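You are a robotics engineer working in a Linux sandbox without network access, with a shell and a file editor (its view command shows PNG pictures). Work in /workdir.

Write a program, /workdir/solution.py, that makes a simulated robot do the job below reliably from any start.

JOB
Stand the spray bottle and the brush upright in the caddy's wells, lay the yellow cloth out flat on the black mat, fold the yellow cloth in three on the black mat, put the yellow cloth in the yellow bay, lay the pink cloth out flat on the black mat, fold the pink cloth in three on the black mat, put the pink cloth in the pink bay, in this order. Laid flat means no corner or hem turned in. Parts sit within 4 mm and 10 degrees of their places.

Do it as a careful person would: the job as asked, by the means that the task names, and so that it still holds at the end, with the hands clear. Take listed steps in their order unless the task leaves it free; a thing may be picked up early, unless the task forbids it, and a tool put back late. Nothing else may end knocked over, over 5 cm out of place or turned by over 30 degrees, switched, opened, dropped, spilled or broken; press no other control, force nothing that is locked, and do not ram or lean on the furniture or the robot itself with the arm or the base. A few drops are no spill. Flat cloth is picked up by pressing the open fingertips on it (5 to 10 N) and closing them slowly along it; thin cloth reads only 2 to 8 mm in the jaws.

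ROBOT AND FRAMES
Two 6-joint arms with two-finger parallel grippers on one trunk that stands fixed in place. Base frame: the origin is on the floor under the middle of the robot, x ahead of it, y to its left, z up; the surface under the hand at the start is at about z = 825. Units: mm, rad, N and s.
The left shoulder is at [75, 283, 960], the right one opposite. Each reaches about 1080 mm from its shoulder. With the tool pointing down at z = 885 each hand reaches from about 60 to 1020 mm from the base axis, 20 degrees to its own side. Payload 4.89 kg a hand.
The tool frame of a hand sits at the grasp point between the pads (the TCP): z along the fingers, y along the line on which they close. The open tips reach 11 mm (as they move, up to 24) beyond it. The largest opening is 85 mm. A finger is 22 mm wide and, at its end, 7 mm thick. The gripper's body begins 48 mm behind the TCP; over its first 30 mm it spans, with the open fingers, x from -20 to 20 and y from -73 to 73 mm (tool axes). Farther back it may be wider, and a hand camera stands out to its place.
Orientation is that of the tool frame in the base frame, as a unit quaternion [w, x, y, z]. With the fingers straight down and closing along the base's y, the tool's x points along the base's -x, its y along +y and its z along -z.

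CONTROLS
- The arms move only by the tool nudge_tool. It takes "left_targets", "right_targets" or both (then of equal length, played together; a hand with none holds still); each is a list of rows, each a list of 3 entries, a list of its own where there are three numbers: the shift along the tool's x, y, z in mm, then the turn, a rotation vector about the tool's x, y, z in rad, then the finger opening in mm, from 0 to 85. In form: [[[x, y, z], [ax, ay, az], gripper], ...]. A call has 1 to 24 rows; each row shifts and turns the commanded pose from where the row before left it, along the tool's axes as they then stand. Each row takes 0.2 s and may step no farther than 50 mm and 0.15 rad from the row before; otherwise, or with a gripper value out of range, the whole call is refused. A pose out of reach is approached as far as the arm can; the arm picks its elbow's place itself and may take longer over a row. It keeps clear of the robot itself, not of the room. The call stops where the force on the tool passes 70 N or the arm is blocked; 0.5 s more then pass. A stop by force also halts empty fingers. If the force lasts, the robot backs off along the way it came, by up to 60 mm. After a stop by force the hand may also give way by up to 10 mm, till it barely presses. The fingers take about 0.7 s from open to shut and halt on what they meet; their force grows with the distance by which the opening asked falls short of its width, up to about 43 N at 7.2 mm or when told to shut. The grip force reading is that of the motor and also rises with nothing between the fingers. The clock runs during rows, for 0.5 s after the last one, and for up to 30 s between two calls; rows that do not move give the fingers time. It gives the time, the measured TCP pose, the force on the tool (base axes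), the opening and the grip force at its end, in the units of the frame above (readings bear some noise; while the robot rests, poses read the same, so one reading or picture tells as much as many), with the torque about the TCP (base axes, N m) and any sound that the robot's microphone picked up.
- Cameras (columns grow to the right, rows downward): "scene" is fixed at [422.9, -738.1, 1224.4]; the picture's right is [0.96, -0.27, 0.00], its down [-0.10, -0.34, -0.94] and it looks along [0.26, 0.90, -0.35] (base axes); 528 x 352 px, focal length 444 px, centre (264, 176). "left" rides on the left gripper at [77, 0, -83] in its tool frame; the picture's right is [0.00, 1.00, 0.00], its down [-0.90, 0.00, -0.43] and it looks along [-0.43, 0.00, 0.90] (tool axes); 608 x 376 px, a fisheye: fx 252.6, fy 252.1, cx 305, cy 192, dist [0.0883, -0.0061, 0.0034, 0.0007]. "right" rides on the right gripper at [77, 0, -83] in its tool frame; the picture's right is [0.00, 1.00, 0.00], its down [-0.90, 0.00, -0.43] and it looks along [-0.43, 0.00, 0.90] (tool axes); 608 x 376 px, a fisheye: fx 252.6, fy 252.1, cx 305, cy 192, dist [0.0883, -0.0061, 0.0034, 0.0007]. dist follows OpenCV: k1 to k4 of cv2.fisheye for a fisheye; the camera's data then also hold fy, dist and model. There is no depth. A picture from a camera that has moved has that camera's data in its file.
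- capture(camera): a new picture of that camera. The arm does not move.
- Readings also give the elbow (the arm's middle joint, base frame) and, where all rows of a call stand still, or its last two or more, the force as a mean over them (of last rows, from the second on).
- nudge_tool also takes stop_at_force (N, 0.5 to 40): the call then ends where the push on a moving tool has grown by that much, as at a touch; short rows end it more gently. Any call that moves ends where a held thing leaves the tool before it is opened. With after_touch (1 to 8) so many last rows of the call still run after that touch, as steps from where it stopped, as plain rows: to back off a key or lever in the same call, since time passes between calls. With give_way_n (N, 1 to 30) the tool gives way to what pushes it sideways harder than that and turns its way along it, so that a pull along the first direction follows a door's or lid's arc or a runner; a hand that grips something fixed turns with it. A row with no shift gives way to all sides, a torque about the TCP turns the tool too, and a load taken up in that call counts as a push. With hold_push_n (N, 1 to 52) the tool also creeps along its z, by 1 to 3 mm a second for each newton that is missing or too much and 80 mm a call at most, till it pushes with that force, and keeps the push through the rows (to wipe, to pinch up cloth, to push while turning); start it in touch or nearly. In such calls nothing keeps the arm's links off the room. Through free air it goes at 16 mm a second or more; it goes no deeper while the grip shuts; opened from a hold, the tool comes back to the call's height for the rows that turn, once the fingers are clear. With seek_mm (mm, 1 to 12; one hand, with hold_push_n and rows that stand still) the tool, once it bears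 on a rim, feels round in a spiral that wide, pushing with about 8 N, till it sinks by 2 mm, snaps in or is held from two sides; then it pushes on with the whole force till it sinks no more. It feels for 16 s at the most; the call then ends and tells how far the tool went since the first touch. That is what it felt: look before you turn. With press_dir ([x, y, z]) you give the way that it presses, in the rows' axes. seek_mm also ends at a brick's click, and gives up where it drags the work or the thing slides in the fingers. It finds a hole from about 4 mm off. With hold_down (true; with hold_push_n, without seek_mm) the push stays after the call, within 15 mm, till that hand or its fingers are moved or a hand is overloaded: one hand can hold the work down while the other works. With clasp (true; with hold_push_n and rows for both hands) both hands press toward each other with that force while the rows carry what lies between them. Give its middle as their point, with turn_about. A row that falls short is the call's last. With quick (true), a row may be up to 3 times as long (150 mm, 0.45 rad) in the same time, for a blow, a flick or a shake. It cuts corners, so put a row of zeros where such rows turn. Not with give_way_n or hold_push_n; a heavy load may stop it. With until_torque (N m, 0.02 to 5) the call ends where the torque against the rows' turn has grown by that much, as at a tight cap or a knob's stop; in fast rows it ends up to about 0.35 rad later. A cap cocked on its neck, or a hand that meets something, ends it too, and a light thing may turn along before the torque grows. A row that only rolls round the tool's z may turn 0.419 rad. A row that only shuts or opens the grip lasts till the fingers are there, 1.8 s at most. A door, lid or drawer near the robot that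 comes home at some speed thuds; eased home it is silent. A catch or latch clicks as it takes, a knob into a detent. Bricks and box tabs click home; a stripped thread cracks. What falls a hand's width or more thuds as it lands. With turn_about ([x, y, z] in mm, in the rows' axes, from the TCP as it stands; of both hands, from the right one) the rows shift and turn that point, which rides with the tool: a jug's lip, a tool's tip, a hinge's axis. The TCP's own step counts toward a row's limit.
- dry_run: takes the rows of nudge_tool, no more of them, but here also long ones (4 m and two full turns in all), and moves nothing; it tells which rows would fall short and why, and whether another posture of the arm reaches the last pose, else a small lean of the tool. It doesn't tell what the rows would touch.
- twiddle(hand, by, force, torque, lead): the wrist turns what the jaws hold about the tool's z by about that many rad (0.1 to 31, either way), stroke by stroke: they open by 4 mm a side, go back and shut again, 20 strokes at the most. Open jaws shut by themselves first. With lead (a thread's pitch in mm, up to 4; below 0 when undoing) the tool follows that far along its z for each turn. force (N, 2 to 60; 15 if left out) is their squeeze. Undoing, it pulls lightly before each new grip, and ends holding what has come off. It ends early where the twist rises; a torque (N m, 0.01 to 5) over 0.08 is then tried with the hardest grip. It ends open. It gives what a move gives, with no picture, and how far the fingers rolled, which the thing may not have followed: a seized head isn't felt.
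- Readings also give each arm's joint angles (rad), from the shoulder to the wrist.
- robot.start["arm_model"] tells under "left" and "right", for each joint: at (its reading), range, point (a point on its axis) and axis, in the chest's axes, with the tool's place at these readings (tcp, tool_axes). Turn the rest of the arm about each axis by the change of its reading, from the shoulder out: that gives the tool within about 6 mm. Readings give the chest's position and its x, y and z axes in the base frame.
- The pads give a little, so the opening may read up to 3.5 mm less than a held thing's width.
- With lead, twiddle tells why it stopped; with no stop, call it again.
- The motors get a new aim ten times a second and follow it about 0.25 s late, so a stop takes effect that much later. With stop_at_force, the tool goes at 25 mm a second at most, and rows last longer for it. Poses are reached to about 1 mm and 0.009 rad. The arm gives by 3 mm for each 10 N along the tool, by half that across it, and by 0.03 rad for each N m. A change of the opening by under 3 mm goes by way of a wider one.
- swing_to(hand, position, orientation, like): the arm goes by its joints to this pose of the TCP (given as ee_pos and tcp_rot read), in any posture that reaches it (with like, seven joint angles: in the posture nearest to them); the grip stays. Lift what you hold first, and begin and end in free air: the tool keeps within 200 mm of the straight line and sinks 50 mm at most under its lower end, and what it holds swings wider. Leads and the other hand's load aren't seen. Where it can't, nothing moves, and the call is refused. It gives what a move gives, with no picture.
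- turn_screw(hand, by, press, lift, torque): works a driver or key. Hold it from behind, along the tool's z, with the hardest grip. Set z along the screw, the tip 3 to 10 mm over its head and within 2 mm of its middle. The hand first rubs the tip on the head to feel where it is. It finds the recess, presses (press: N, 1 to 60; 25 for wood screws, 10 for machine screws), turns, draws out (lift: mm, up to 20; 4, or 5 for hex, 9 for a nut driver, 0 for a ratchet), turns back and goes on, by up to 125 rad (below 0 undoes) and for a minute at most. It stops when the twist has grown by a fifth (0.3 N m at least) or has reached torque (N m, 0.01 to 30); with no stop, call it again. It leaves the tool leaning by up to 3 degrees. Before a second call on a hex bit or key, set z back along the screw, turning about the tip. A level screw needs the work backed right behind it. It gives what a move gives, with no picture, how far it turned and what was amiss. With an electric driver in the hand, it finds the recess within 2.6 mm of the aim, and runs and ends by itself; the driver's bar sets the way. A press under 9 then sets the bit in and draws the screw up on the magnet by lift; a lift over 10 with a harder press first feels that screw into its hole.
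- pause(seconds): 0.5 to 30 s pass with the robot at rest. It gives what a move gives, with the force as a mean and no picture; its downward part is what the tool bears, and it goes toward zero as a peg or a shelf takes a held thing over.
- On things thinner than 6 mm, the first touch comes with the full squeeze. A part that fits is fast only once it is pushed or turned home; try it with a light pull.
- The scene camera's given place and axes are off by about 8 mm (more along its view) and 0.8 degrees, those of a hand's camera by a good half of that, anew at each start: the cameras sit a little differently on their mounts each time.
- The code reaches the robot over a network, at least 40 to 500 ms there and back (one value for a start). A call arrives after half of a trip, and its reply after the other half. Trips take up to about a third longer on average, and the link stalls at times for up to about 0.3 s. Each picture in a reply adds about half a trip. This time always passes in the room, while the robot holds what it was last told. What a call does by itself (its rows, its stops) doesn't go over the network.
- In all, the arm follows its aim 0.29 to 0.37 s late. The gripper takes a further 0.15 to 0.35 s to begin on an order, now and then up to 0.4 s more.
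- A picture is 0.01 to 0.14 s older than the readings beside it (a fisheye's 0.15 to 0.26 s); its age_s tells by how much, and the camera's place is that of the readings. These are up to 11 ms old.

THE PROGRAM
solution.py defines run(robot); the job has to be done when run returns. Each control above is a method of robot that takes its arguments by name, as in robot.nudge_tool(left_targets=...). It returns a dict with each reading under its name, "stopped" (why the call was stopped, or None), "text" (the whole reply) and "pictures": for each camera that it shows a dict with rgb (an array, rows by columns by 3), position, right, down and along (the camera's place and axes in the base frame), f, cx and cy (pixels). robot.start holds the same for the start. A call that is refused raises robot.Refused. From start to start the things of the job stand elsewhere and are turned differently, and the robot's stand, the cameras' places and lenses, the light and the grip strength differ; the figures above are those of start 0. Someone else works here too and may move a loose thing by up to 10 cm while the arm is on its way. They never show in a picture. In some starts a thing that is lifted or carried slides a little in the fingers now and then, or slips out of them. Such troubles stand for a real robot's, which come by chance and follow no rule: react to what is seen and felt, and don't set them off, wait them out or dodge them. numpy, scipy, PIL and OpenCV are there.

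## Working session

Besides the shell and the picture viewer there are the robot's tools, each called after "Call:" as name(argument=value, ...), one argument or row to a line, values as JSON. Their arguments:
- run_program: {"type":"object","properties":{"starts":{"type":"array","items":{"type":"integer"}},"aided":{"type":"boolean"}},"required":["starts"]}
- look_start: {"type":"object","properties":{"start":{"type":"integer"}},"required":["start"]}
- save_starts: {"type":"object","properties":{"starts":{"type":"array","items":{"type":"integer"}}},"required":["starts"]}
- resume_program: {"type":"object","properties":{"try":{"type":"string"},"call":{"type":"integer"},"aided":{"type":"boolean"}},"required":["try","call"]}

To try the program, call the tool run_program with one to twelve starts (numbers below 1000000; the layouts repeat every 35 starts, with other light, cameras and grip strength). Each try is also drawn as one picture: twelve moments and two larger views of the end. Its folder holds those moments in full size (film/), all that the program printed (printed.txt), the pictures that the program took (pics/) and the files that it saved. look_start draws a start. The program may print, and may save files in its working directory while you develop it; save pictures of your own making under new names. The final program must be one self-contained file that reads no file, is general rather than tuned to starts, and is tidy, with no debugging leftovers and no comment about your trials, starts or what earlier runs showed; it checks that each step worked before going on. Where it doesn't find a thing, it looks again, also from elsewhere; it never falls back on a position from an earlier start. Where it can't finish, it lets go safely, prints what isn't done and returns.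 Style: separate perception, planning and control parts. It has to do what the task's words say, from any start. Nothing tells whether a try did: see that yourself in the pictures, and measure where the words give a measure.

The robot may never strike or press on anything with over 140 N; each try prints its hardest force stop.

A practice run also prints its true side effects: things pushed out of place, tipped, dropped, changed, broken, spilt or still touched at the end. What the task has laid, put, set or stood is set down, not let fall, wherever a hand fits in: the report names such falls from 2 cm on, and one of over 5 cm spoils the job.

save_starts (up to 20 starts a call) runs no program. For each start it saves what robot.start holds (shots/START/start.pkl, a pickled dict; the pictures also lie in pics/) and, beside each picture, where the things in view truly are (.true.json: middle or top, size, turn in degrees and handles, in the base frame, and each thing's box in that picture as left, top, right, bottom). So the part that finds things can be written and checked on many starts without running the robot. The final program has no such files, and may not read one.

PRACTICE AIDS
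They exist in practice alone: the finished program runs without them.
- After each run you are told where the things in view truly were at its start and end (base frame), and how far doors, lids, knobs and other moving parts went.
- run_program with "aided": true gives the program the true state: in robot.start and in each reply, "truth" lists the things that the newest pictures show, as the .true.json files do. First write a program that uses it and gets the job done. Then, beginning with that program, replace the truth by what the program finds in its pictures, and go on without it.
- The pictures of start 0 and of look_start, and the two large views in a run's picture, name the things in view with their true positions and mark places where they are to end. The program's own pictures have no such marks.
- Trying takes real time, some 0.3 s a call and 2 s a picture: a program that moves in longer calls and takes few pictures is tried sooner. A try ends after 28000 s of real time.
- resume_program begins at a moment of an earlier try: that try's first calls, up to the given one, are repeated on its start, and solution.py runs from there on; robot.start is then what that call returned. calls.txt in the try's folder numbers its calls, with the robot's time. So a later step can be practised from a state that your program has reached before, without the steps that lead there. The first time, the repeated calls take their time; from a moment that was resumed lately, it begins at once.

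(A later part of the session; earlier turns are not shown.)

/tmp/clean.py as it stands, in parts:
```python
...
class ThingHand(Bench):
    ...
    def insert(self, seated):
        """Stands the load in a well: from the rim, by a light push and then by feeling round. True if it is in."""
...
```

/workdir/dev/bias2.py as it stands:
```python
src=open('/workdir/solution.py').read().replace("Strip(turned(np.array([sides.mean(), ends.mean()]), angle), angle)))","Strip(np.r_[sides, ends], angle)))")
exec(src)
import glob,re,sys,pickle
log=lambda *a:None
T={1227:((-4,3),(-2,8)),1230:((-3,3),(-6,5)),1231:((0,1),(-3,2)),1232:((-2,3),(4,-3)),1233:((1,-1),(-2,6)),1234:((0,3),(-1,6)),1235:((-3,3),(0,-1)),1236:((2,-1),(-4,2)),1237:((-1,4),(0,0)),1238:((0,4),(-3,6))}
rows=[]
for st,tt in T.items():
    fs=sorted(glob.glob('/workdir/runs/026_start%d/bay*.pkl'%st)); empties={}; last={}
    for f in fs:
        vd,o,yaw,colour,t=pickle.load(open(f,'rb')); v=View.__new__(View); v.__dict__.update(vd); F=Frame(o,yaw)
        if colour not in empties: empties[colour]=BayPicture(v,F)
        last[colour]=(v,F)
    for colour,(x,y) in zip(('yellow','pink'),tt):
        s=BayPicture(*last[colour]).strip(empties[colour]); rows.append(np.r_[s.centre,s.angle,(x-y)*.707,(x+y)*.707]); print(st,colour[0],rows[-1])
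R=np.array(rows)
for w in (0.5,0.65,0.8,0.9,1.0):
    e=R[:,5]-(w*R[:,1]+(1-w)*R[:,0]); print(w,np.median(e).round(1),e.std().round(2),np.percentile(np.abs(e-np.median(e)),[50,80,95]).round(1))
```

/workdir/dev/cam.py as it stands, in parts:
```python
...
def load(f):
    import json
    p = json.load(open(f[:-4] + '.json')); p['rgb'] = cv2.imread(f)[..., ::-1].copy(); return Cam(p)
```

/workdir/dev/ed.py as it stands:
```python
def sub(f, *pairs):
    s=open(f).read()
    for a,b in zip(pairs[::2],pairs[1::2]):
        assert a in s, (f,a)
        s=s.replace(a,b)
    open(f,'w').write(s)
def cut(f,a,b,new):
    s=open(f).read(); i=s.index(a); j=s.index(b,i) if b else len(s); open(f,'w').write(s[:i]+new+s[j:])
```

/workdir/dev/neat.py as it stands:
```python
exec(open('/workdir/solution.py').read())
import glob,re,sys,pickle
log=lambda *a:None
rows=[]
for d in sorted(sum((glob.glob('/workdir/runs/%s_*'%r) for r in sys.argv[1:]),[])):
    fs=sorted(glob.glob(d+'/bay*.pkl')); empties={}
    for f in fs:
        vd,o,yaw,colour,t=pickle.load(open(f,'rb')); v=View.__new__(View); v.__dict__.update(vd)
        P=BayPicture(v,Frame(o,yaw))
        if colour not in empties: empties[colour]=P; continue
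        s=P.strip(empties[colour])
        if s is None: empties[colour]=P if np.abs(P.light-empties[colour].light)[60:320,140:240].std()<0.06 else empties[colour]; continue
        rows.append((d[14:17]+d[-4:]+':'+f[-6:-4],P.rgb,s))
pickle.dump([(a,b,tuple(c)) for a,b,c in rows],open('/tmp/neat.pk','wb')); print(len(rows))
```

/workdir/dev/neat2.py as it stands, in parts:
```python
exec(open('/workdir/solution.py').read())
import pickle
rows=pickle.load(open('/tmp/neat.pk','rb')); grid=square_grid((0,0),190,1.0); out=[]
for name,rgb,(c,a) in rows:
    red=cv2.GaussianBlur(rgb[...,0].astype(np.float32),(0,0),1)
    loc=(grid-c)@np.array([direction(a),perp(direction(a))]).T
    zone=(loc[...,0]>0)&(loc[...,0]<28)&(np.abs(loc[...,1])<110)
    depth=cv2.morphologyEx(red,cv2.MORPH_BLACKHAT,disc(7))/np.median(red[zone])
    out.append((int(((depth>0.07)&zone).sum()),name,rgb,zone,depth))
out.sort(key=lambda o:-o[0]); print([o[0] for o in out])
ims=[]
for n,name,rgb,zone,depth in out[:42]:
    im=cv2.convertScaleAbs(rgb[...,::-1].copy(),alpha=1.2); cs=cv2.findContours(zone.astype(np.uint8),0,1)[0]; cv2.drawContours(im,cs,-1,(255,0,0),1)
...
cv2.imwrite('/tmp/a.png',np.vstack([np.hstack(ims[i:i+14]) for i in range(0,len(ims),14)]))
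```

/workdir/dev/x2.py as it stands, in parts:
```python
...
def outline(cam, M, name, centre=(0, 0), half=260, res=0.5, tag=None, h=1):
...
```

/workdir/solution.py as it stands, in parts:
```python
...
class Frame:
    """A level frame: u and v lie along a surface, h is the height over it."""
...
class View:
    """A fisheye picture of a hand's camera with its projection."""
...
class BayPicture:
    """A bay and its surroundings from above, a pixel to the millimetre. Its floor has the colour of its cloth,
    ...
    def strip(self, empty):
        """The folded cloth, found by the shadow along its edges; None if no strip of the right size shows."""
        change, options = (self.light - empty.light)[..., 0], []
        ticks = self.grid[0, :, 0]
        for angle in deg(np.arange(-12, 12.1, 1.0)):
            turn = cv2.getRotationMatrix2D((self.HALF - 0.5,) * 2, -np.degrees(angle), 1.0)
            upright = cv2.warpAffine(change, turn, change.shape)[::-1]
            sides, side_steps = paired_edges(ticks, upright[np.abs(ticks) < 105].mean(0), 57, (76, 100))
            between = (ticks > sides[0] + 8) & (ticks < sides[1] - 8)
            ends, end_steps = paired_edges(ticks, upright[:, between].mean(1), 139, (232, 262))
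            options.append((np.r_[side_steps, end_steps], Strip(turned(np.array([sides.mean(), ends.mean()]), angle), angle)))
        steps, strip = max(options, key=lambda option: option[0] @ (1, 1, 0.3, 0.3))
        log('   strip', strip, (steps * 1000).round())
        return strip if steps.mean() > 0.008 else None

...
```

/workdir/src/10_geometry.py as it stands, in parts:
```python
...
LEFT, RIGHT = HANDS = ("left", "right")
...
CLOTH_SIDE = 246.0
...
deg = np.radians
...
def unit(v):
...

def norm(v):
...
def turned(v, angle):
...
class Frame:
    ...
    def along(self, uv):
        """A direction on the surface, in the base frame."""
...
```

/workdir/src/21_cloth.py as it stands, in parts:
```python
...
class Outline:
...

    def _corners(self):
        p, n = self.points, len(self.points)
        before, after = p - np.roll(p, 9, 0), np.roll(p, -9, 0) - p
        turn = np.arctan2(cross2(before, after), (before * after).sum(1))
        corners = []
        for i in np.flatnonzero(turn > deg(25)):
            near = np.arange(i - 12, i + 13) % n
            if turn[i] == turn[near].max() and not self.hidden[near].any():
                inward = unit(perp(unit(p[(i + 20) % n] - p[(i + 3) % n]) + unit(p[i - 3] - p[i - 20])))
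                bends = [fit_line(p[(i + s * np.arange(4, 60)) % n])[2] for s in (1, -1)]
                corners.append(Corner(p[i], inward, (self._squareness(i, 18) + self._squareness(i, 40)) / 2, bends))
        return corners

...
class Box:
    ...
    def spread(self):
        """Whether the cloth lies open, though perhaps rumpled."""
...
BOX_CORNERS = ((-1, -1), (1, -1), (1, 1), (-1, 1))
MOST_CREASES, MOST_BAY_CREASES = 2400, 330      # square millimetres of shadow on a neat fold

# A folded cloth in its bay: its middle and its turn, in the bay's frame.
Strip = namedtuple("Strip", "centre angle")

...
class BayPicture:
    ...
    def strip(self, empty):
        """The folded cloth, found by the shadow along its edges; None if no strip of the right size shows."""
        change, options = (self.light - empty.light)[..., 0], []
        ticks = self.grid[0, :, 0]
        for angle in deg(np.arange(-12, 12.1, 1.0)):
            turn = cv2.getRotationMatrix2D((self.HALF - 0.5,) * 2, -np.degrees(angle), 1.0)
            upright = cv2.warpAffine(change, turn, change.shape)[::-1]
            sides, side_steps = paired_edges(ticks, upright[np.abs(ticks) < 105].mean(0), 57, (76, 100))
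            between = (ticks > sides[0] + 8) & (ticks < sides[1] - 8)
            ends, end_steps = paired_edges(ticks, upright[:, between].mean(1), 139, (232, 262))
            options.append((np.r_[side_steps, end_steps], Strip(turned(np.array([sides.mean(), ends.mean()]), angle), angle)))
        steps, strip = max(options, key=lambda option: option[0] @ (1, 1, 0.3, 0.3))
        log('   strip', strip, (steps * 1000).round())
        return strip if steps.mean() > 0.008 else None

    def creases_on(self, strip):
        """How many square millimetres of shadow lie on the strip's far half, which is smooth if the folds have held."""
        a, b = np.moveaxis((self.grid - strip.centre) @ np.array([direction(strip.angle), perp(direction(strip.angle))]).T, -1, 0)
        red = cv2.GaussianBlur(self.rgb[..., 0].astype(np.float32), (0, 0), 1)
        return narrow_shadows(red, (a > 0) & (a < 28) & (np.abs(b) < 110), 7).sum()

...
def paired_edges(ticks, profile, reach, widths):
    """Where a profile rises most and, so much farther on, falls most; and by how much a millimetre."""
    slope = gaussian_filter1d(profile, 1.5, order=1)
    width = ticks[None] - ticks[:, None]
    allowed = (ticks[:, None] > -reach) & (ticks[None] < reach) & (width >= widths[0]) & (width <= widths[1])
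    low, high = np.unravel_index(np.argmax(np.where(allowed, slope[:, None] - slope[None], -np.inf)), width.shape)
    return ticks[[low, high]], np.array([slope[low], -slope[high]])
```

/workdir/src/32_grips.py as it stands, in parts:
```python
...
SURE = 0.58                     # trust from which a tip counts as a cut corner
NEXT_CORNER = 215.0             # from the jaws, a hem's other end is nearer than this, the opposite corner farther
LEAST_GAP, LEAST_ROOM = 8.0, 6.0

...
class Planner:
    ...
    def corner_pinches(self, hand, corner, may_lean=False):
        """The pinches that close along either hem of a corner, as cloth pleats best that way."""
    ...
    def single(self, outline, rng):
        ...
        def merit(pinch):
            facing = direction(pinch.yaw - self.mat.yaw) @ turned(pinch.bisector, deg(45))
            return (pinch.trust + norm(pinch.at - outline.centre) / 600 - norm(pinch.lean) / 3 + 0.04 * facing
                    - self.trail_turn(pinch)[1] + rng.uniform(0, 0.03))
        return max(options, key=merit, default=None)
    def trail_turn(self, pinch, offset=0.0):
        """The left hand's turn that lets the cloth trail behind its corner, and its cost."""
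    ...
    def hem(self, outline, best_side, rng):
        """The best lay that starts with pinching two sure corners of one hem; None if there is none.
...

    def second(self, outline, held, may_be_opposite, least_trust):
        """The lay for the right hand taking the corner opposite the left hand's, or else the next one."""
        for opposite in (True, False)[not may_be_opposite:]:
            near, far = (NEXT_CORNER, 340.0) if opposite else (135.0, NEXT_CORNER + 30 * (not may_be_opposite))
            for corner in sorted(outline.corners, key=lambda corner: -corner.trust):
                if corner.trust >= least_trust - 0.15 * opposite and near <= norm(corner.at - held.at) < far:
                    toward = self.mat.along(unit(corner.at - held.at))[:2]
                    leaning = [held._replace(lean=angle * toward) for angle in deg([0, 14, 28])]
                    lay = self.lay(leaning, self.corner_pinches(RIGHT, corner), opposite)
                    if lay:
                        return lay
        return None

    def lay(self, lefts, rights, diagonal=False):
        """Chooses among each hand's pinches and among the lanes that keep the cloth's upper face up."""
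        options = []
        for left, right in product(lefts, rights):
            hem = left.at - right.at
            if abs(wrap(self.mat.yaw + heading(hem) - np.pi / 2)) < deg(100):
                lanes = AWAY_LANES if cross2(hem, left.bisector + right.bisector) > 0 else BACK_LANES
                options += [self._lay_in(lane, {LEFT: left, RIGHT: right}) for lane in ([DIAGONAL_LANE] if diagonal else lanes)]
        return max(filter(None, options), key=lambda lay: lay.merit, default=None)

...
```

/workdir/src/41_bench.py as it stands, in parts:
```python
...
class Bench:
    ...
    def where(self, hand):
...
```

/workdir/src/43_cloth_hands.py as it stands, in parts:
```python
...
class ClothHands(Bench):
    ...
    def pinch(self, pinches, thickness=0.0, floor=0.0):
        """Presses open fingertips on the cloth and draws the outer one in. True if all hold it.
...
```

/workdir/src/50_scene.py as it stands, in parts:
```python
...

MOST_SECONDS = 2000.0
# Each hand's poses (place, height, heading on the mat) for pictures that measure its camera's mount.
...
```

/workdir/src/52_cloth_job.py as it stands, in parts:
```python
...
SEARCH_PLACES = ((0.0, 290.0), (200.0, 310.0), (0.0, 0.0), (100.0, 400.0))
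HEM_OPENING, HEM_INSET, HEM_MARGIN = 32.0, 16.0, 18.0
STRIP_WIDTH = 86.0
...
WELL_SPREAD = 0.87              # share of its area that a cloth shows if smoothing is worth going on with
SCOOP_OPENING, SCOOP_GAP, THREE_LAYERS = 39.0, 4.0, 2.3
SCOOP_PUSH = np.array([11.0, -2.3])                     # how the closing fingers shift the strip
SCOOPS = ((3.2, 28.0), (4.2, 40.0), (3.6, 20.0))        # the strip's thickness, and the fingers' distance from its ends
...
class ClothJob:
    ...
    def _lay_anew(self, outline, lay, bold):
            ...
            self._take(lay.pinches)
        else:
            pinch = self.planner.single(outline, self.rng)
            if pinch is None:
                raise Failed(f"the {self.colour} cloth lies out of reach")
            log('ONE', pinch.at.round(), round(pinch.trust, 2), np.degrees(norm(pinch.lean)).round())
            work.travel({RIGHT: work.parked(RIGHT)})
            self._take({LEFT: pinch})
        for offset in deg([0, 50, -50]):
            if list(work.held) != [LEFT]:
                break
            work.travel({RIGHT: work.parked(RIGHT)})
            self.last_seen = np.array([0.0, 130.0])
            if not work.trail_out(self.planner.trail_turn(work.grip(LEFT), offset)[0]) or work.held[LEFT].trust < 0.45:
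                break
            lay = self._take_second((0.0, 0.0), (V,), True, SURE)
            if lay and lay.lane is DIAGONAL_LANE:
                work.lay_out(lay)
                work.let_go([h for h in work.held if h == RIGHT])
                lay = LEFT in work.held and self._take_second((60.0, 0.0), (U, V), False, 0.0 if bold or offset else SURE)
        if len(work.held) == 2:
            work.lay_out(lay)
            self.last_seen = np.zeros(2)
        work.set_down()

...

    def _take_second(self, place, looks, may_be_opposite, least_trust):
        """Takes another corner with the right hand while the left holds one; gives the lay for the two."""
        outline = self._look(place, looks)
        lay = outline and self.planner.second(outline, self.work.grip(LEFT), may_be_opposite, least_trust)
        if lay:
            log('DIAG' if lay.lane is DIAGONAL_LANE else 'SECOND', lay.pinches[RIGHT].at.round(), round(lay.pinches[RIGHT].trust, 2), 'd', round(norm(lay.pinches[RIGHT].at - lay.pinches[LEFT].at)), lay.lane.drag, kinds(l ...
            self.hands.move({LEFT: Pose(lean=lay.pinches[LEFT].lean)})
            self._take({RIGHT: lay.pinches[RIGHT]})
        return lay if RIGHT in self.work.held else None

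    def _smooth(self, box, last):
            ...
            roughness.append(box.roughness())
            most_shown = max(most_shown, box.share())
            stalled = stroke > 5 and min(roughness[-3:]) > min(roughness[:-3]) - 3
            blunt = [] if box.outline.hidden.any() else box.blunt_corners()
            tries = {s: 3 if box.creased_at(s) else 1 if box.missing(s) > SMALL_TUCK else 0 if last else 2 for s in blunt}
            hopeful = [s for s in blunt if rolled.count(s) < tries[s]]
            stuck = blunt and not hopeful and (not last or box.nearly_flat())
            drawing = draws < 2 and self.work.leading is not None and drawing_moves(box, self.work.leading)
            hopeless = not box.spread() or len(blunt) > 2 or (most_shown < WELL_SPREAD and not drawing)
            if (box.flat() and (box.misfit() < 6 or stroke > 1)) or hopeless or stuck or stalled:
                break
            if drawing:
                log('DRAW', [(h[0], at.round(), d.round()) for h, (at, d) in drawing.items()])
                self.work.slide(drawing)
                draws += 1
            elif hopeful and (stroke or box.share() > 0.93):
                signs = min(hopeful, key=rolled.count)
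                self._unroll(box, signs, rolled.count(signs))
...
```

```bash
cd /workdir && python3 - <<'E'
import sys; sys.path.insert(0,'dev')
from ed import *
sub('src/21_cloth.py',
'''            options.append((np.r_[side_steps, end_steps], Strip(turned(np.array([sides.mean(), ends.mean()]), angle), angle)))
''','''            middle = np.array([sides[1] - HALF_STRIP, ends.mean()])         # the far edge shows best
            options.append((np.r_[side_steps, end_steps], Strip(turned(middle, angle), angle)))
''',
'(a > 0) & (a < 28)','(a > 2) & (a < 30)',
'''# A folded cloth in its bay: its middle and its turn, in the bay's frame.
''','''HALF_STRIP = 42.0

# A folded cloth in its bay: its middle and its turn, in the bay's frame.
''',
'''# square millimetres of shadow on a neat fold

HALF_STRIP''','''# square millimetres of shadow on a neat fold
HALF_STRIP''',
'''    def _corners(self):
''','''    def lumpy_at(self, place):
        """Whether cloth that lies mostly open is bunched up round a place."""
        return self.area > CLOTH_SIDE ** 2 / 2 and (norm(self.creases - place) < 80).sum() > 100

    def _corners(self):
''')
sub('src/52_cloth_job.py','np.array([11.0, -2.3])                     #','np.array([9.0, -2.3])                      #',
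'''        for offset in deg([0, 50, -50]):
''','''        for offset in TRAIL_OFFSETS:
''',
'''            lay = self._take_second((0.0, 0.0), (V,), True, SURE)
''','''            lay = self._take_second((0.0, 0.0), (V,), True, SURE, offset == TRAIL_OFFSETS[-1] and work.held[LEFT].trust > SURE)
''',
'''    def _take_second(self, place, looks, may_be_opposite, least_trust):
''','''    def _take_second(self, place, looks, may_be_opposite, least_trust, or_farthest=False):
''',
'may_be_opposite, least_trust)\n        if lay:','may_be_opposite, least_trust, or_farthest)\n        if lay:',
'''HEM_OPENING, HEM_INSET''','''TRAIL_OFFSETS = deg([0, 50, -50])       # turns of the hand that bring other corners of a trailing cloth to light
HEM_OPENING, HEM_INSET''',
'''            hopeless = not box.spread() or len(blunt) > 2 or (most_shown < WELL_SPREAD and not drawing)
''','''            rather_lay = most_shown < WELL_SPREAD and not drawing and self.planner.hem(box.outline, np.zeros(2), self.rng)
            hopeless = not box.spread() or len(blunt) > 2 or rather_lay
''')
sub('src/32_grips.py',
'''                    - self.trail_turn(pinch)[1] + rng.uniform(0, 0.03))''',
'''                    - self.trail_turn(pinch)[1] - 0.15 * outline.lumpy_at(pinch.at) + rng.uniform(0, 0.03))''',
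'''LEAST_GAP, LEAST_ROOM =''','''FAR_TIP, DIAGONAL = 240.0, 340.0        # a tip between these distances from the jaws hides the opposite corner
LEAST_GAP, LEAST_ROOM =''')
cut('src/32_grips.py','    def second(self','    def lay(self','''    def second(self, outline, held, may_be_opposite, least_trust, or_farthest):
        """The lay for the right hand taking the corner opposite the left hand's, or else the next one.

        With or_farthest, the farthest tip stands in for the opposite corner if neither shows.
        """
        def distance(corner):
            return norm(corner.at - held.at)

        choices = []
        for opposite in (True, False)[not may_be_opposite:]:
            near, far = (NEXT_CORNER, DIAGONAL) if opposite else (135.0, NEXT_CORNER + 30 * (not may_be_opposite))
            choices += [(corner, opposite) for corner in sorted(outline.corners, key=lambda corner: -corner.trust)
                        if corner.trust >= least_trust - 0.15 * opposite and near <= distance(corner) < far]
        if or_farthest:
            choices += [(corner, True) for corner in sorted(outline.corners, key=distance, reverse=True)
                        if FAR_TIP <= distance(corner) < DIAGONAL]
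        for corner, opposite in choices:
            toward = self.mat.along(unit(corner.at - held.at))[:2]
            leaning = [held._replace(lean=angle * toward) for angle in deg([0, 14, 28])]
            lay = self.lay(leaning, self.corner_pinches(RIGHT, corner), opposite)
            if lay:
                return lay
        return None

''')
sub('src/50_scene.py','MOST_SECONDS = 2000.0','MOST_SECONDS = 1800.0')
E
grep -n "DIAGONAL\b" src/*; grep -n "def norm" -A4 src/10_geometry.py; cat dev/b.sh dev/e0.py; dev/b.sh dev/{dbg,e0}.py && python3 dev/neat.py 025 026 && sed -i 's/(loc\[...,0\]>0)&(loc\[...,0\]<28)/(loc[...,0]>2)\&(loc[...,0]<30)/' dev/neat2.py && python3 dev/neat2.py
```

```text
src/32_grips.py:10:FAR_TIP, DIAGONAL = 240.0, 340.0        # a tip between these distances from the jaws hides the opposite corner
src/32_grips.py:134:            near, far = (NEXT_CORNER, DIAGONAL) if opposite else (135.0, NEXT_CORNER + 30 * (not may_be_opposite))
src/32_grips.py:139:                        if FAR_TIP <= distance(corner) < DIAGONAL]
47:def norm(v):
48-    return np.linalg.norm(v, axis=-1)
49-
50-
51-def cross2(a, b):
#!/bin/bash
cd /workdir; dev/build.sh src/[0-9]*.py "$@"
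MOST_SECONDS = 1080.0
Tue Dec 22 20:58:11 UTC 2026
116
[1544, 1512, 1471, 1140, 950, 808, 761, 742, 737, 713, 308, 284, 249, 69, 50, 41, 32, 29, 22, 22, 21, 17, 17, 15, 10, 9, 8, 7, 6, 5, 4, 1, 1, 0, 0, 0, 0, 0, 0, 0, 0, 0, 0, 0, 0, 0, 0, 0, 0, 0, 0, 0, 0, 0, 0, 0, 0, 0, 0, 0, 0, 0, 0, 0, 0, 0, 0, 0, 0, 0, 0, 0, 0, 0, 0, 0, 0, 0, 0, 0, 0, 0, 0, 0, 0, 0, 0, 0, 0, 0, 0, 0, 0, 0, 0, 0, 0, 0, 0, 0, 0, 0, 0, 0, 0, 0, 0, 0, 0, 0, 0, 0, 0, 0, 0, 0]
```

View /tmp/a.png

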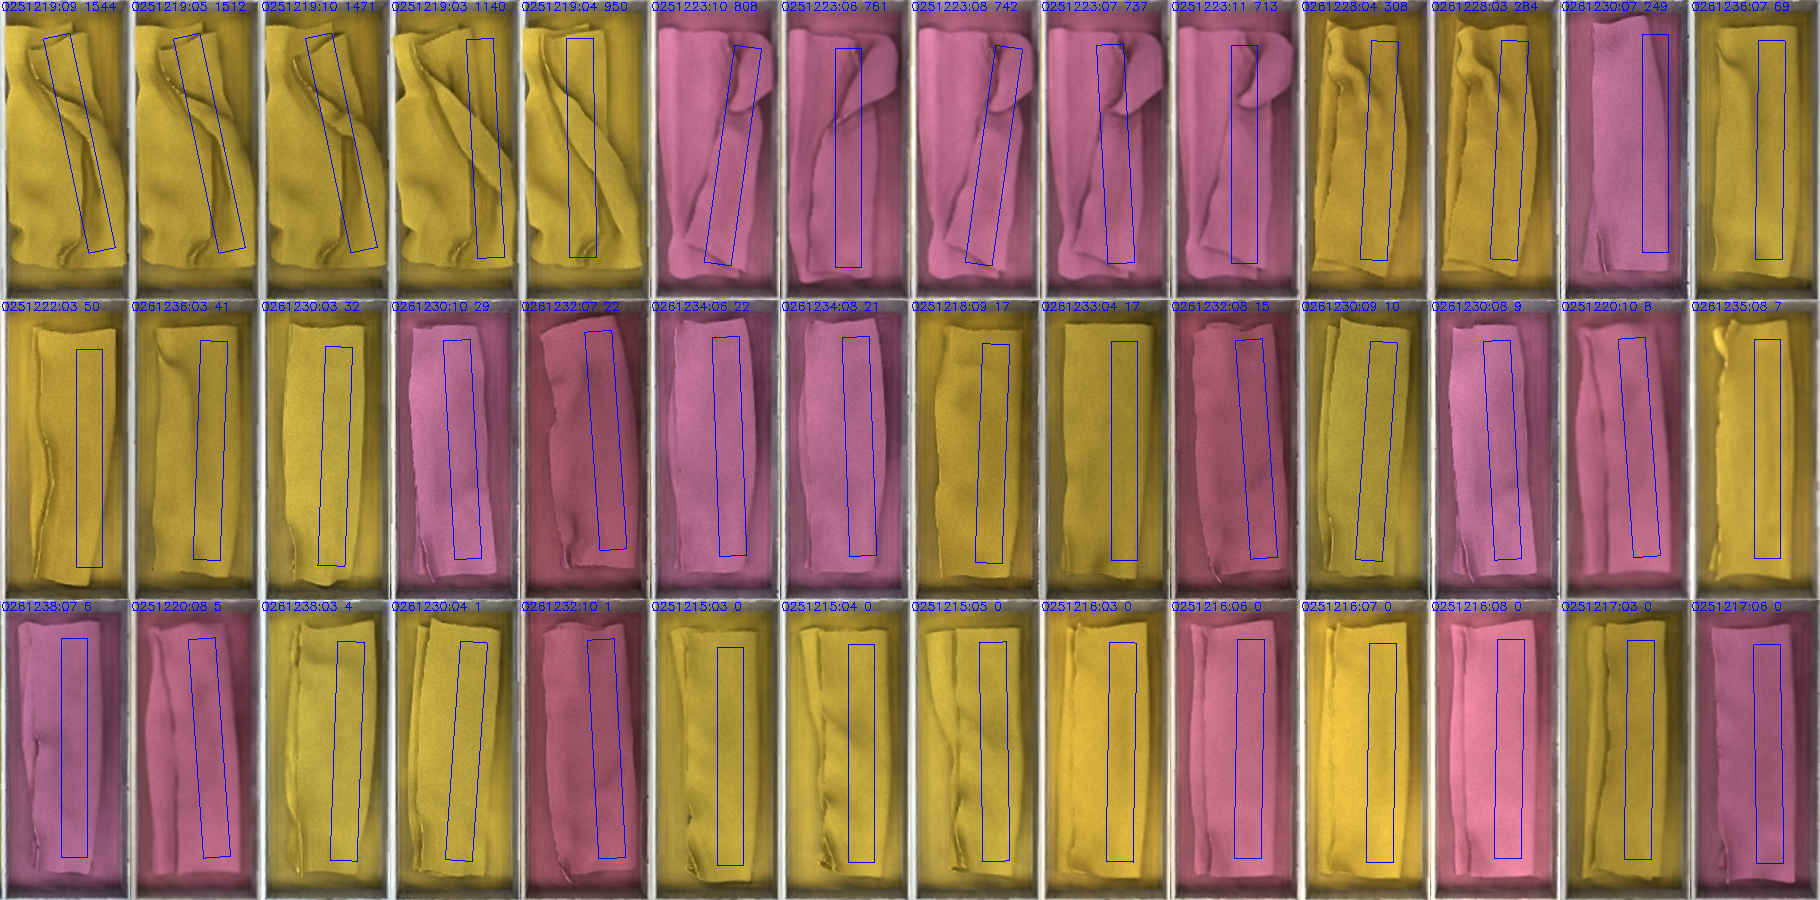

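```bash
cd /workdir && cat > dev/bias3.py <<'E'
src=open('/workdir/solution.py').read().replace("Strip(turned(middle, angle), angle)))","Strip(np.r_[sides, ends], angle)))").replace("log('   strip', strip, (steps * 1000).round())","STEPS[:]=steps")
STEPS=[]
exec(src)
import glob,re,sys,pickle
log=lambda *a:None
for d in sorted(glob.glob('/workdir/runs/026_*'))+sorted(glob.glob('/workdir/runs/025_*')):
    fs=sorted(glob.glob(d+'/bay*.pkl')); empties={}
    for f in fs:
        vd,o,yaw,colour,t=pickle.load(open(f,'rb')); v=View.__new__(View); v.__dict__.update(vd)
        P=BayPicture(v,Frame(o,yaw))
        if colour not in empties: empties[colour]=P; continue
        s=P.strip(empties[colour])
        if s is None: empties[colour]=P if np.abs(P.light-empties[colour].light)[60:320,140:240].std()<0.06 else empties[colour]; continue
        w=s.centre[1]-s.centre[0]
        if w>92 or w<79 or s.centre[1]>50: print(d[-4:],f[-6:-4],s.centre,'w',w,round(np.degrees(s.angle)),(np.array(STEPS)*1000).round())
E
python3 dev/bias3.py; sed -e 's/Strip(turned(np.array(\[sides.mean(), ends.mean()\]), angle), angle)))/Strip(turned(middle, angle), angle)))/' dev/bias2.py > /tmp/b2.py; python3 /tmp/b2.py
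```

```text
1227 07 [ -41.5   34.5 -120.5  130.5] w 76.0 0 [41. 42. 36. 69.]
1227 08 [ -40.5   35.5 -121.5  126.5] w 76.0 0 [33. 33. 37. 45.]
1227 10 [ -40.5   35.5 -122.5  125.5] w 76.0 0 [31. 31. 36. 51.]
1228 06 [ -38.5   37.5 -127.5  124.5] w 76.0 0 [20. 33. 32. 91.]
1230 03 [ -40.5   36.5 -134.5  122.5] w 77.0 -2 [24. 51. 34. 61.]
1230 07 [ -31.5   56.5 -120.5  133.5] w 88.0 0 [27. 20. 26. 22.]
1230 08 [ -42.5   33.5 -125.5  124.5] w 76.0 3 [43. 35. 41. 74.]
1230 10 [ -42.5   33.5 -124.5  124.5] w 76.0 3 [46. 33. 40. 67.]
1232 03 [ -32.5   44.5 -130.5  120.5] w 77.0 2 [11. 63. 43. 47.]
1232 04 [ -38.5   37.5 -126.5  123.5] w 76.0 -1 [16. 55. 49. 57.]
1232 09 [ -38.5   38.5 -127.5  123.5] w 77.0 -1 [20. 55. 47. 59.]
1234 06 [ -37.5   40.5 -122.5  128.5] w 78.0 2 [17. 45. 36. 62.]
1234 08 [ -36.5   40.5 -122.5  128.5] w 77.0 2 [18. 46. 37. 60.]
1235 03 [ -37.5   38.5 -124.5  126.5] w 76.0 0 [39. 37. 42. 37.]
1235 07 [ -30.5   45.5 -125.5  125.5] w 76.0 -1 [ 7. 65. 37. 66.]
1235 08 [ -37.5   38.5 -125.5  127.5] w 76.0 0 [38. 34. 40. 41.]
1235 09 [ -29.5   46.5 -125.5  125.5] w 76.0 -1 [10. 69. 41. 67.]
1236 06 [ -41.5   36.5 -126.5  127.5] w 78.0 1 [52. 44. 47. 30.]
1236 08 [ -42.5   35.5 -126.5  127.5] w 78.0 0 [50. 45. 53. 30.]
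1215 03 [ -54.5   41.5 -131.5  118.5] w 96.0 0 [12. 30. 50. 26.]
1215 04 [ -53.5   42.5 -126.5  119.5] w 96.0 0 [15. 36. 24. 47.]
1215 05 [ -54.5   45.5 -124.5  120.5] w 100.0 1 [ 3. 36. 12. 44.]
1217 03 [ -37.5   40.5 -126.5  126.5] w 78.0 -1 [29. 50. 29. 45.]
1217 06 [ -37.5   39.5 -130.5  121.5] w 77.0 1 [31. 57. 52. 56.]
1217 07 [ -38.5   38.5 -126.5  124.5] w 77.0 1 [32. 53. 29. 65.]
1217 09 [ -38.5   38.5 -125.5  125.5] w 77.0 1 [29. 58. 29. 66.]
1219 03 [ -19.5   56.5 -119.5  119.5] w 76.0 3 [ 1. 19. 29. 17.]
1221 02 [ -43.5   56.5 -124.5  132.5] w 100.0 0 [ 4. 25.  1.  1.]
1222 03 [ -34.5   50.5 -134.5  117.5] w 85.0 0 [17. 41. 54. 51.]
1222 04 [ -34.5   41.5 -126.5  122.5] w 76.0 -6 [16. 55. 37. 64.]
1222 07 [ -40.5   37.5 -124.5  127.5] w 78.0 0 [13. 55. 35. 73.]
1222 08 [ -34.5   41.5 -125.5  122.5] w 76.0 -6 [16. 58. 41. 62.]
1222 09 [ -39.5   37.5 -124.5  128.5] w 77.0 0 [20. 51. 39. 64.]
1223 08 [ -30.5   45.5 -124.5  118.5] w 76.0 -8 [ 7. 44. 27. 34.]
1223 09 [ -34.5   41.5 -124.5  126.5] w 76.0 -1 [ 3. 49. 18. 75.]
1223 10 [ -31.5   44.5 -124.5  118.5] w 76.0 -8 [ 6. 43. 23. 34.]
1225 03 [ -33.5   43.5 -125.5  126.5] w 77.0 -2 [15. 61. 61. 66.]
1225 04 [ -38.5   37.5 -124.5  123.5] w 76.0 0 [ 0. 47. 41. 66.]
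1225 09 [ -39.5   37.5 -124.5  123.5] w 77.0 0 [ 3. 41. 38. 67.]
1226 03 [ -37.5   38.5 -126.5  122.5] w 76.0 -4 [20. 30. 32. 57.]
1226 06 [ -23.5   56.5 -129.5  123.5] w 80.0 1 [14. 69. 44. 47.]
1226 07 [ -34.5   50.5 -125.5  126.5] w 85.0 0 [19. 21. 36. 56.]
1227 y [ -39.5    39.5  -123.5   122.5     0.     -4.95   -0.71]
1227 p [ -40.5    35.5  -122.5   125.5     0.     -7.07    4.24]
1230 y [ -46.5    37.5  -125.5   124.5    -0.07   -4.24    0.  ]
1230 p [ -42.5    33.5  -124.5   124.5     0.05   -7.78   -0.71]
1231 y [ -39.5    42.5  -125.5   123.5    -0.05   -0.71    0.71]
1231 p [ -48.5    40.5  -124.5   123.5    -0.03   -3.53   -0.71]
1232 y [ -38.5    38.5  -127.5   123.5    -0.02   -3.53    0.71]
1232 p [ -37.5    47.5  -122.5   122.5     0.05    4.95    0.71]
1233 y [ -40.5    39.5  -128.5   126.5     0.      1.41    0.  ]
1233 p [ -52.5    38.5  -123.5   125.5     0.03   -5.66    2.83]
1234 y [ -45.5    39.5  -125.5   126.5    -0.05   -2.12    2.12]
1234 p [ -36.5    40.5  -122.5   128.5     0.03   -4.95    3.53]
1235 y [ -37.5    38.5  -125.5   127.5     0.     -4.24    0.  ]
1235 p [ -29.5    46.5  -125.5   125.5    -0.02    0.71   -0.71]
1236 y [ -37.5    40.5  -123.5   123.5    -0.03    2.12    0.71]
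1236 p [ -42.5    35.5  -126.5   127.5     0.     -4.24   -1.41]
1237 y [ -42.5    43.5  -122.5   128.5     0.05   -3.53    2.12]
1237 p [ -42.5   37.5 -125.5  126.5    0.     0.     0. ]
1238 y [ -40.5    41.5  -122.5   121.5    -0.03   -2.83    2.83]
1238 p [ -51.5    35.5  -121.5   123.5     0.     -6.36    2.12]
0.5 -1.5 3.02 [2.5 3.4 5.5]
0.65 -13.7 2.67 [2.1 3.3 4.8]
0.8 -26.2 2.48 [1.6 3.7 4.4]
0.9 -34.7 2.45 [1.5 3.6 4.6]
1.0 -42.6 2.5 [1.5 3.4 4.5]
```

```bash
cd /workdir && sed -i 's/57, (76, 100))/57, (68, 100))/; s/MOST_CREASES, MOST_BAY_CREASES = 2400, 330 /MOST_CREASES, MOST_BAY_CREASES = 2400, 240 /' src/21_cloth.py && dev/b.sh dev/{dbg,e0}.py && python3 dev/neat.py 025 026 && python3 dev/neat2.py && python3 /tmp/b2.py | tail -25; python3 dev/bias3.py | awk '{print}' | grep -E " 5[0-9]\.5 +-1"
```

```text
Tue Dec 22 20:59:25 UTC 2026
116
[1140, 950, 915, 883, 837, 808, 761, 742, 737, 713, 308, 284, 249, 69, 50, 41, 32, 26, 22, 22, 21, 17, 17, 15, 10, 8, 8, 7, 6, 5, 4, 1, 1, 0, 0, 0, 0, 0, 0, 0, 0, 0, 0, 0, 0, 0, 0, 0, 0, 0, 0, 0, 0, 0, 0, 0, 0, 0, 0, 0, 0, 0, 0, 0, 0, 0, 0, 0, 0, 0, 0, 0, 0, 0, 0, 0, 0, 0, 0, 0, 0, 0, 0, 0, 0, 0, 0, 0, 0, 0, 0, 0, 0, 0, 0, 0, 0, 0, 0, 0, 0, 0, 0, 0, 0, 0, 0, 0, 0, 0, 0, 0, 0, 0, 0, 0]
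1227 y [ -39.5    39.5  -123.5   122.5     0.     -4.95   -0.71]
1227 p [ -40.5    34.5  -121.5   125.5    -0.02   -7.07    4.24]
1230 y [ -46.5    37.5  -125.5   124.5    -0.07   -4.24    0.  ]
1230 p [ -41.5    32.5  -124.5   124.5     0.05   -7.78   -0.71]
1231 y [ -39.5    42.5  -125.5   123.5    -0.05   -0.71    0.71]
1231 p [ -48.5    40.5  -124.5   123.5    -0.03   -3.53   -0.71]
1232 y [ -38.5    38.5  -127.5   123.5    -0.02   -3.53    0.71]
1232 p [ -37.5    47.5  -122.5   122.5     0.05    4.95    0.71]
1233 y [ -40.5    39.5  -128.5   126.5     0.      1.41    0.  ]
1233 p [ -52.5    38.5  -123.5   125.5     0.03   -5.66    2.83]
1234 y [ -31.5    39.5  -125.5   126.5    -0.05   -2.12    2.12]
1234 p [ -36.5    40.5  -122.5   128.5     0.03   -4.95    3.53]
1235 y [ -37.5    37.5  -125.5   127.5     0.     -4.24    0.  ]
1235 p [ -29.5    45.5  -124.5   125.5    -0.02    0.71   -0.71]
1236 y [ -37.5    40.5  -123.5   123.5    -0.03    2.12    0.71]
1236 p [ -42.5    35.5  -126.5   127.5     0.     -4.24   -1.41]
1237 y [ -42.5    43.5  -122.5   128.5     0.05   -3.53    2.12]
1237 p [ -42.5   37.5 -125.5  126.5    0.     0.     0. ]
1238 y [ -40.5    41.5  -122.5   121.5    -0.03   -2.83    2.83]
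1238 p [ -51.5    35.5  -121.5   123.5     0.     -6.36    2.12]
0.5 -2.7 3.01 [2.8 4.2 4.7]
0.65 -14.4 2.59 [2.1 3.5 4.4]
0.8 -26.4 2.38 [1.5 3.5 4.3]
0.9 -34.3 2.37 [1.3 3.5 4.2]
1.0 -41.9 2.48 [2.1 3.5 4.5]
1230 07 [ -31.5   56.5 -120.5  133.5] w 88.0 0 [27. 20. 26. 22.]
1219 03 [ -14.5   56.5 -119.5  119.5] w 71.0 3 [ 4. 19. 32. 20.]
1221 02 [ -43.5   56.5 -124.5  132.5] w 100.0 0 [ 4. 25.  1.  1.]
1222 03 [ -34.5   50.5 -134.5  117.5] w 85.0 0 [17. 41. 54. 51.]
1226 06 [ -23.5   56.5 -129.5  123.5] w 80.0 1 [14. 69. 44. 47.]
1226 07 [ -34.5   50.5 -125.5  126.5] w 85.0 0 [19. 21. 36. 56.]
```

View /tmp/a.png

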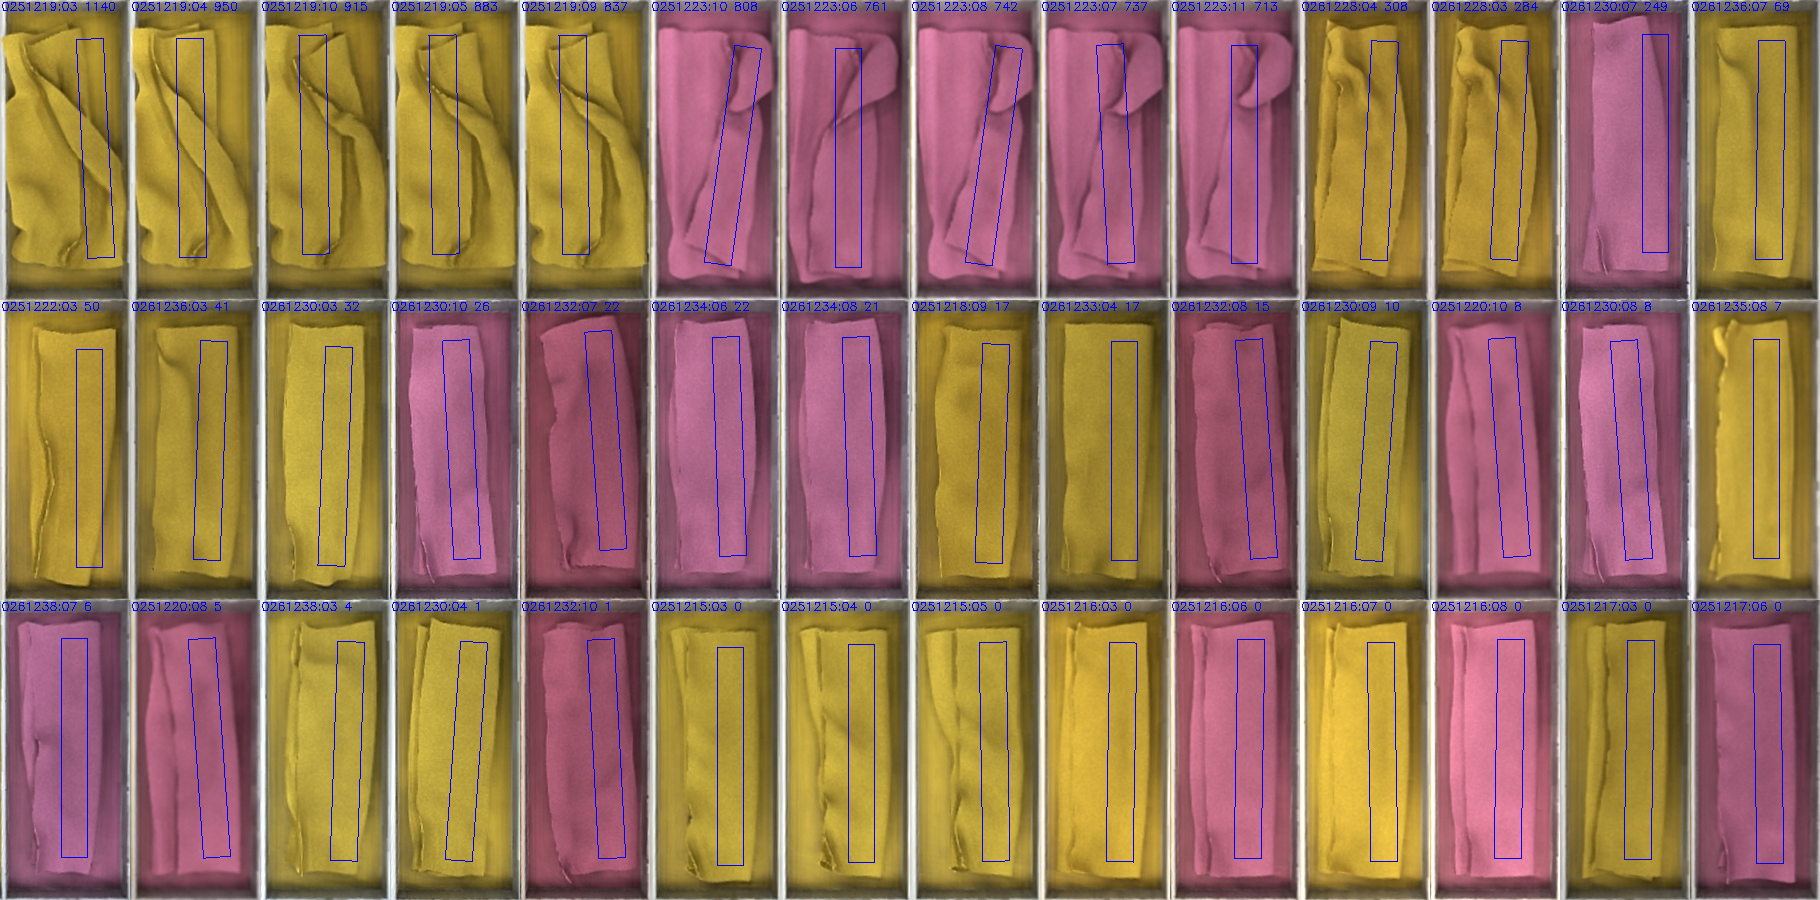

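```bash
cd /workdir && python3 - <<'E'
import sys; sys.path.insert(0,'dev')
from ed import *
sub('src/21_cloth.py','''    """Where a profile rises most and, so much farther on, falls most; and by how much a millimetre."""
    slope = gaussian_filter1d(profile, 1.5, order=1)
''','''    """Where a profile rises most and, so much farther on, falls most; and by how much a millimetre.

    It runs between walls at -reach and reach, at whose feet a step counts for half.
    """
    slope = gaussian_filter1d(profile, 1.5, order=1) * np.where(np.abs(ticks) > reach - 4, 0.5, 1.0)
''')
E
dev/b.sh dev/{dbg,e0}.py && python3 dev/neat.py 023 024 025 026 && python3 dev/neat2.py && python3 /tmp/b2.py | tail -5; python3 dev/bias3.py | grep -E " 5[0-9]\.5 +-1|1230 07"
```

```text
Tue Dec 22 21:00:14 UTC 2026
212
[1810, 1597, 1471, 1300, 1244, 1214, 1197, 1185, 1122, 1109, 1055, 1026, 1002, 950, 915, 889, 883, 837, 808, 767, 761, 742, 737, 713, 541, 355, 339, 308, 288, 284, 283, 251, 246, 212, 197, 102, 99, 93, 69, 63, 51, 50, 41, 33, 32, 31, 27, 26, 25, 22, 22, 21, 17, 17, 16, 15, 10, 10, 8, 8, 8, 7, 7, 6, 6, 6, 5, 5, 4, 2, 2, 1, 1, 0, 0, 0, 0, 0, 0, 0, 0, 0, 0, 0, 0, 0, 0, 0, 0, 0, 0, 0, 0, 0, 0, 0, 0, 0, 0, 0, 0, 0, 0, 0, 0, 0, 0, 0, 0, 0, 0, 0, 0, 0, 0, 0, 0, 0, 0, 0, 0, 0, 0, 0, 0, 0, 0, 0, 0, 0, 0, 0, 0, 0, 0, 0, 0, 0, 0, 0, 0, 0, 0, 0, 0, 0, 0, 0, 0, 0, 0, 0, 0, 0, 0, 0, 0, 0, 0, 0, 0, 0, 0, 0, 0, 0, 0, 0, 0, 0, 0, 0, 0, 0, 0, 0, 0, 0, 0, 0, 0, 0, 0, 0, 0, 0, 0, 0, 0, 0, 0, 0, 0, 0, 0, 0, 0, 0, 0, 0, 0, 0, 0, 0, 0, 0, 0, 0, 0, 0, 0, 0]
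0.5 -2.7 3.01 [2.8 4.2 4.7]
0.65 -14.4 2.59 [2.1 3.5 4.4]
0.8 -26.4 2.38 [1.5 3.5 4.3]
0.9 -34.3 2.37 [1.3 3.5 4.2]
1.0 -41.9 2.48 [2.1 3.5 4.5]
1230 07 [ -30.5   37.5 -120.5  129.5] w 68.0 4 [15. 17. 25. 45.]
1222 03 [ -34.5   50.5 -134.5  117.5] w 85.0 0 [17. 41. 54. 51.]
1226 06 [ -23.5   56.5 -129.5  123.5] w 80.0 1 [14. 34. 44. 47.]
1226 07 [ -34.5   50.5 -125.5  126.5] w 85.0 0 [19. 21. 36. 56.]
```

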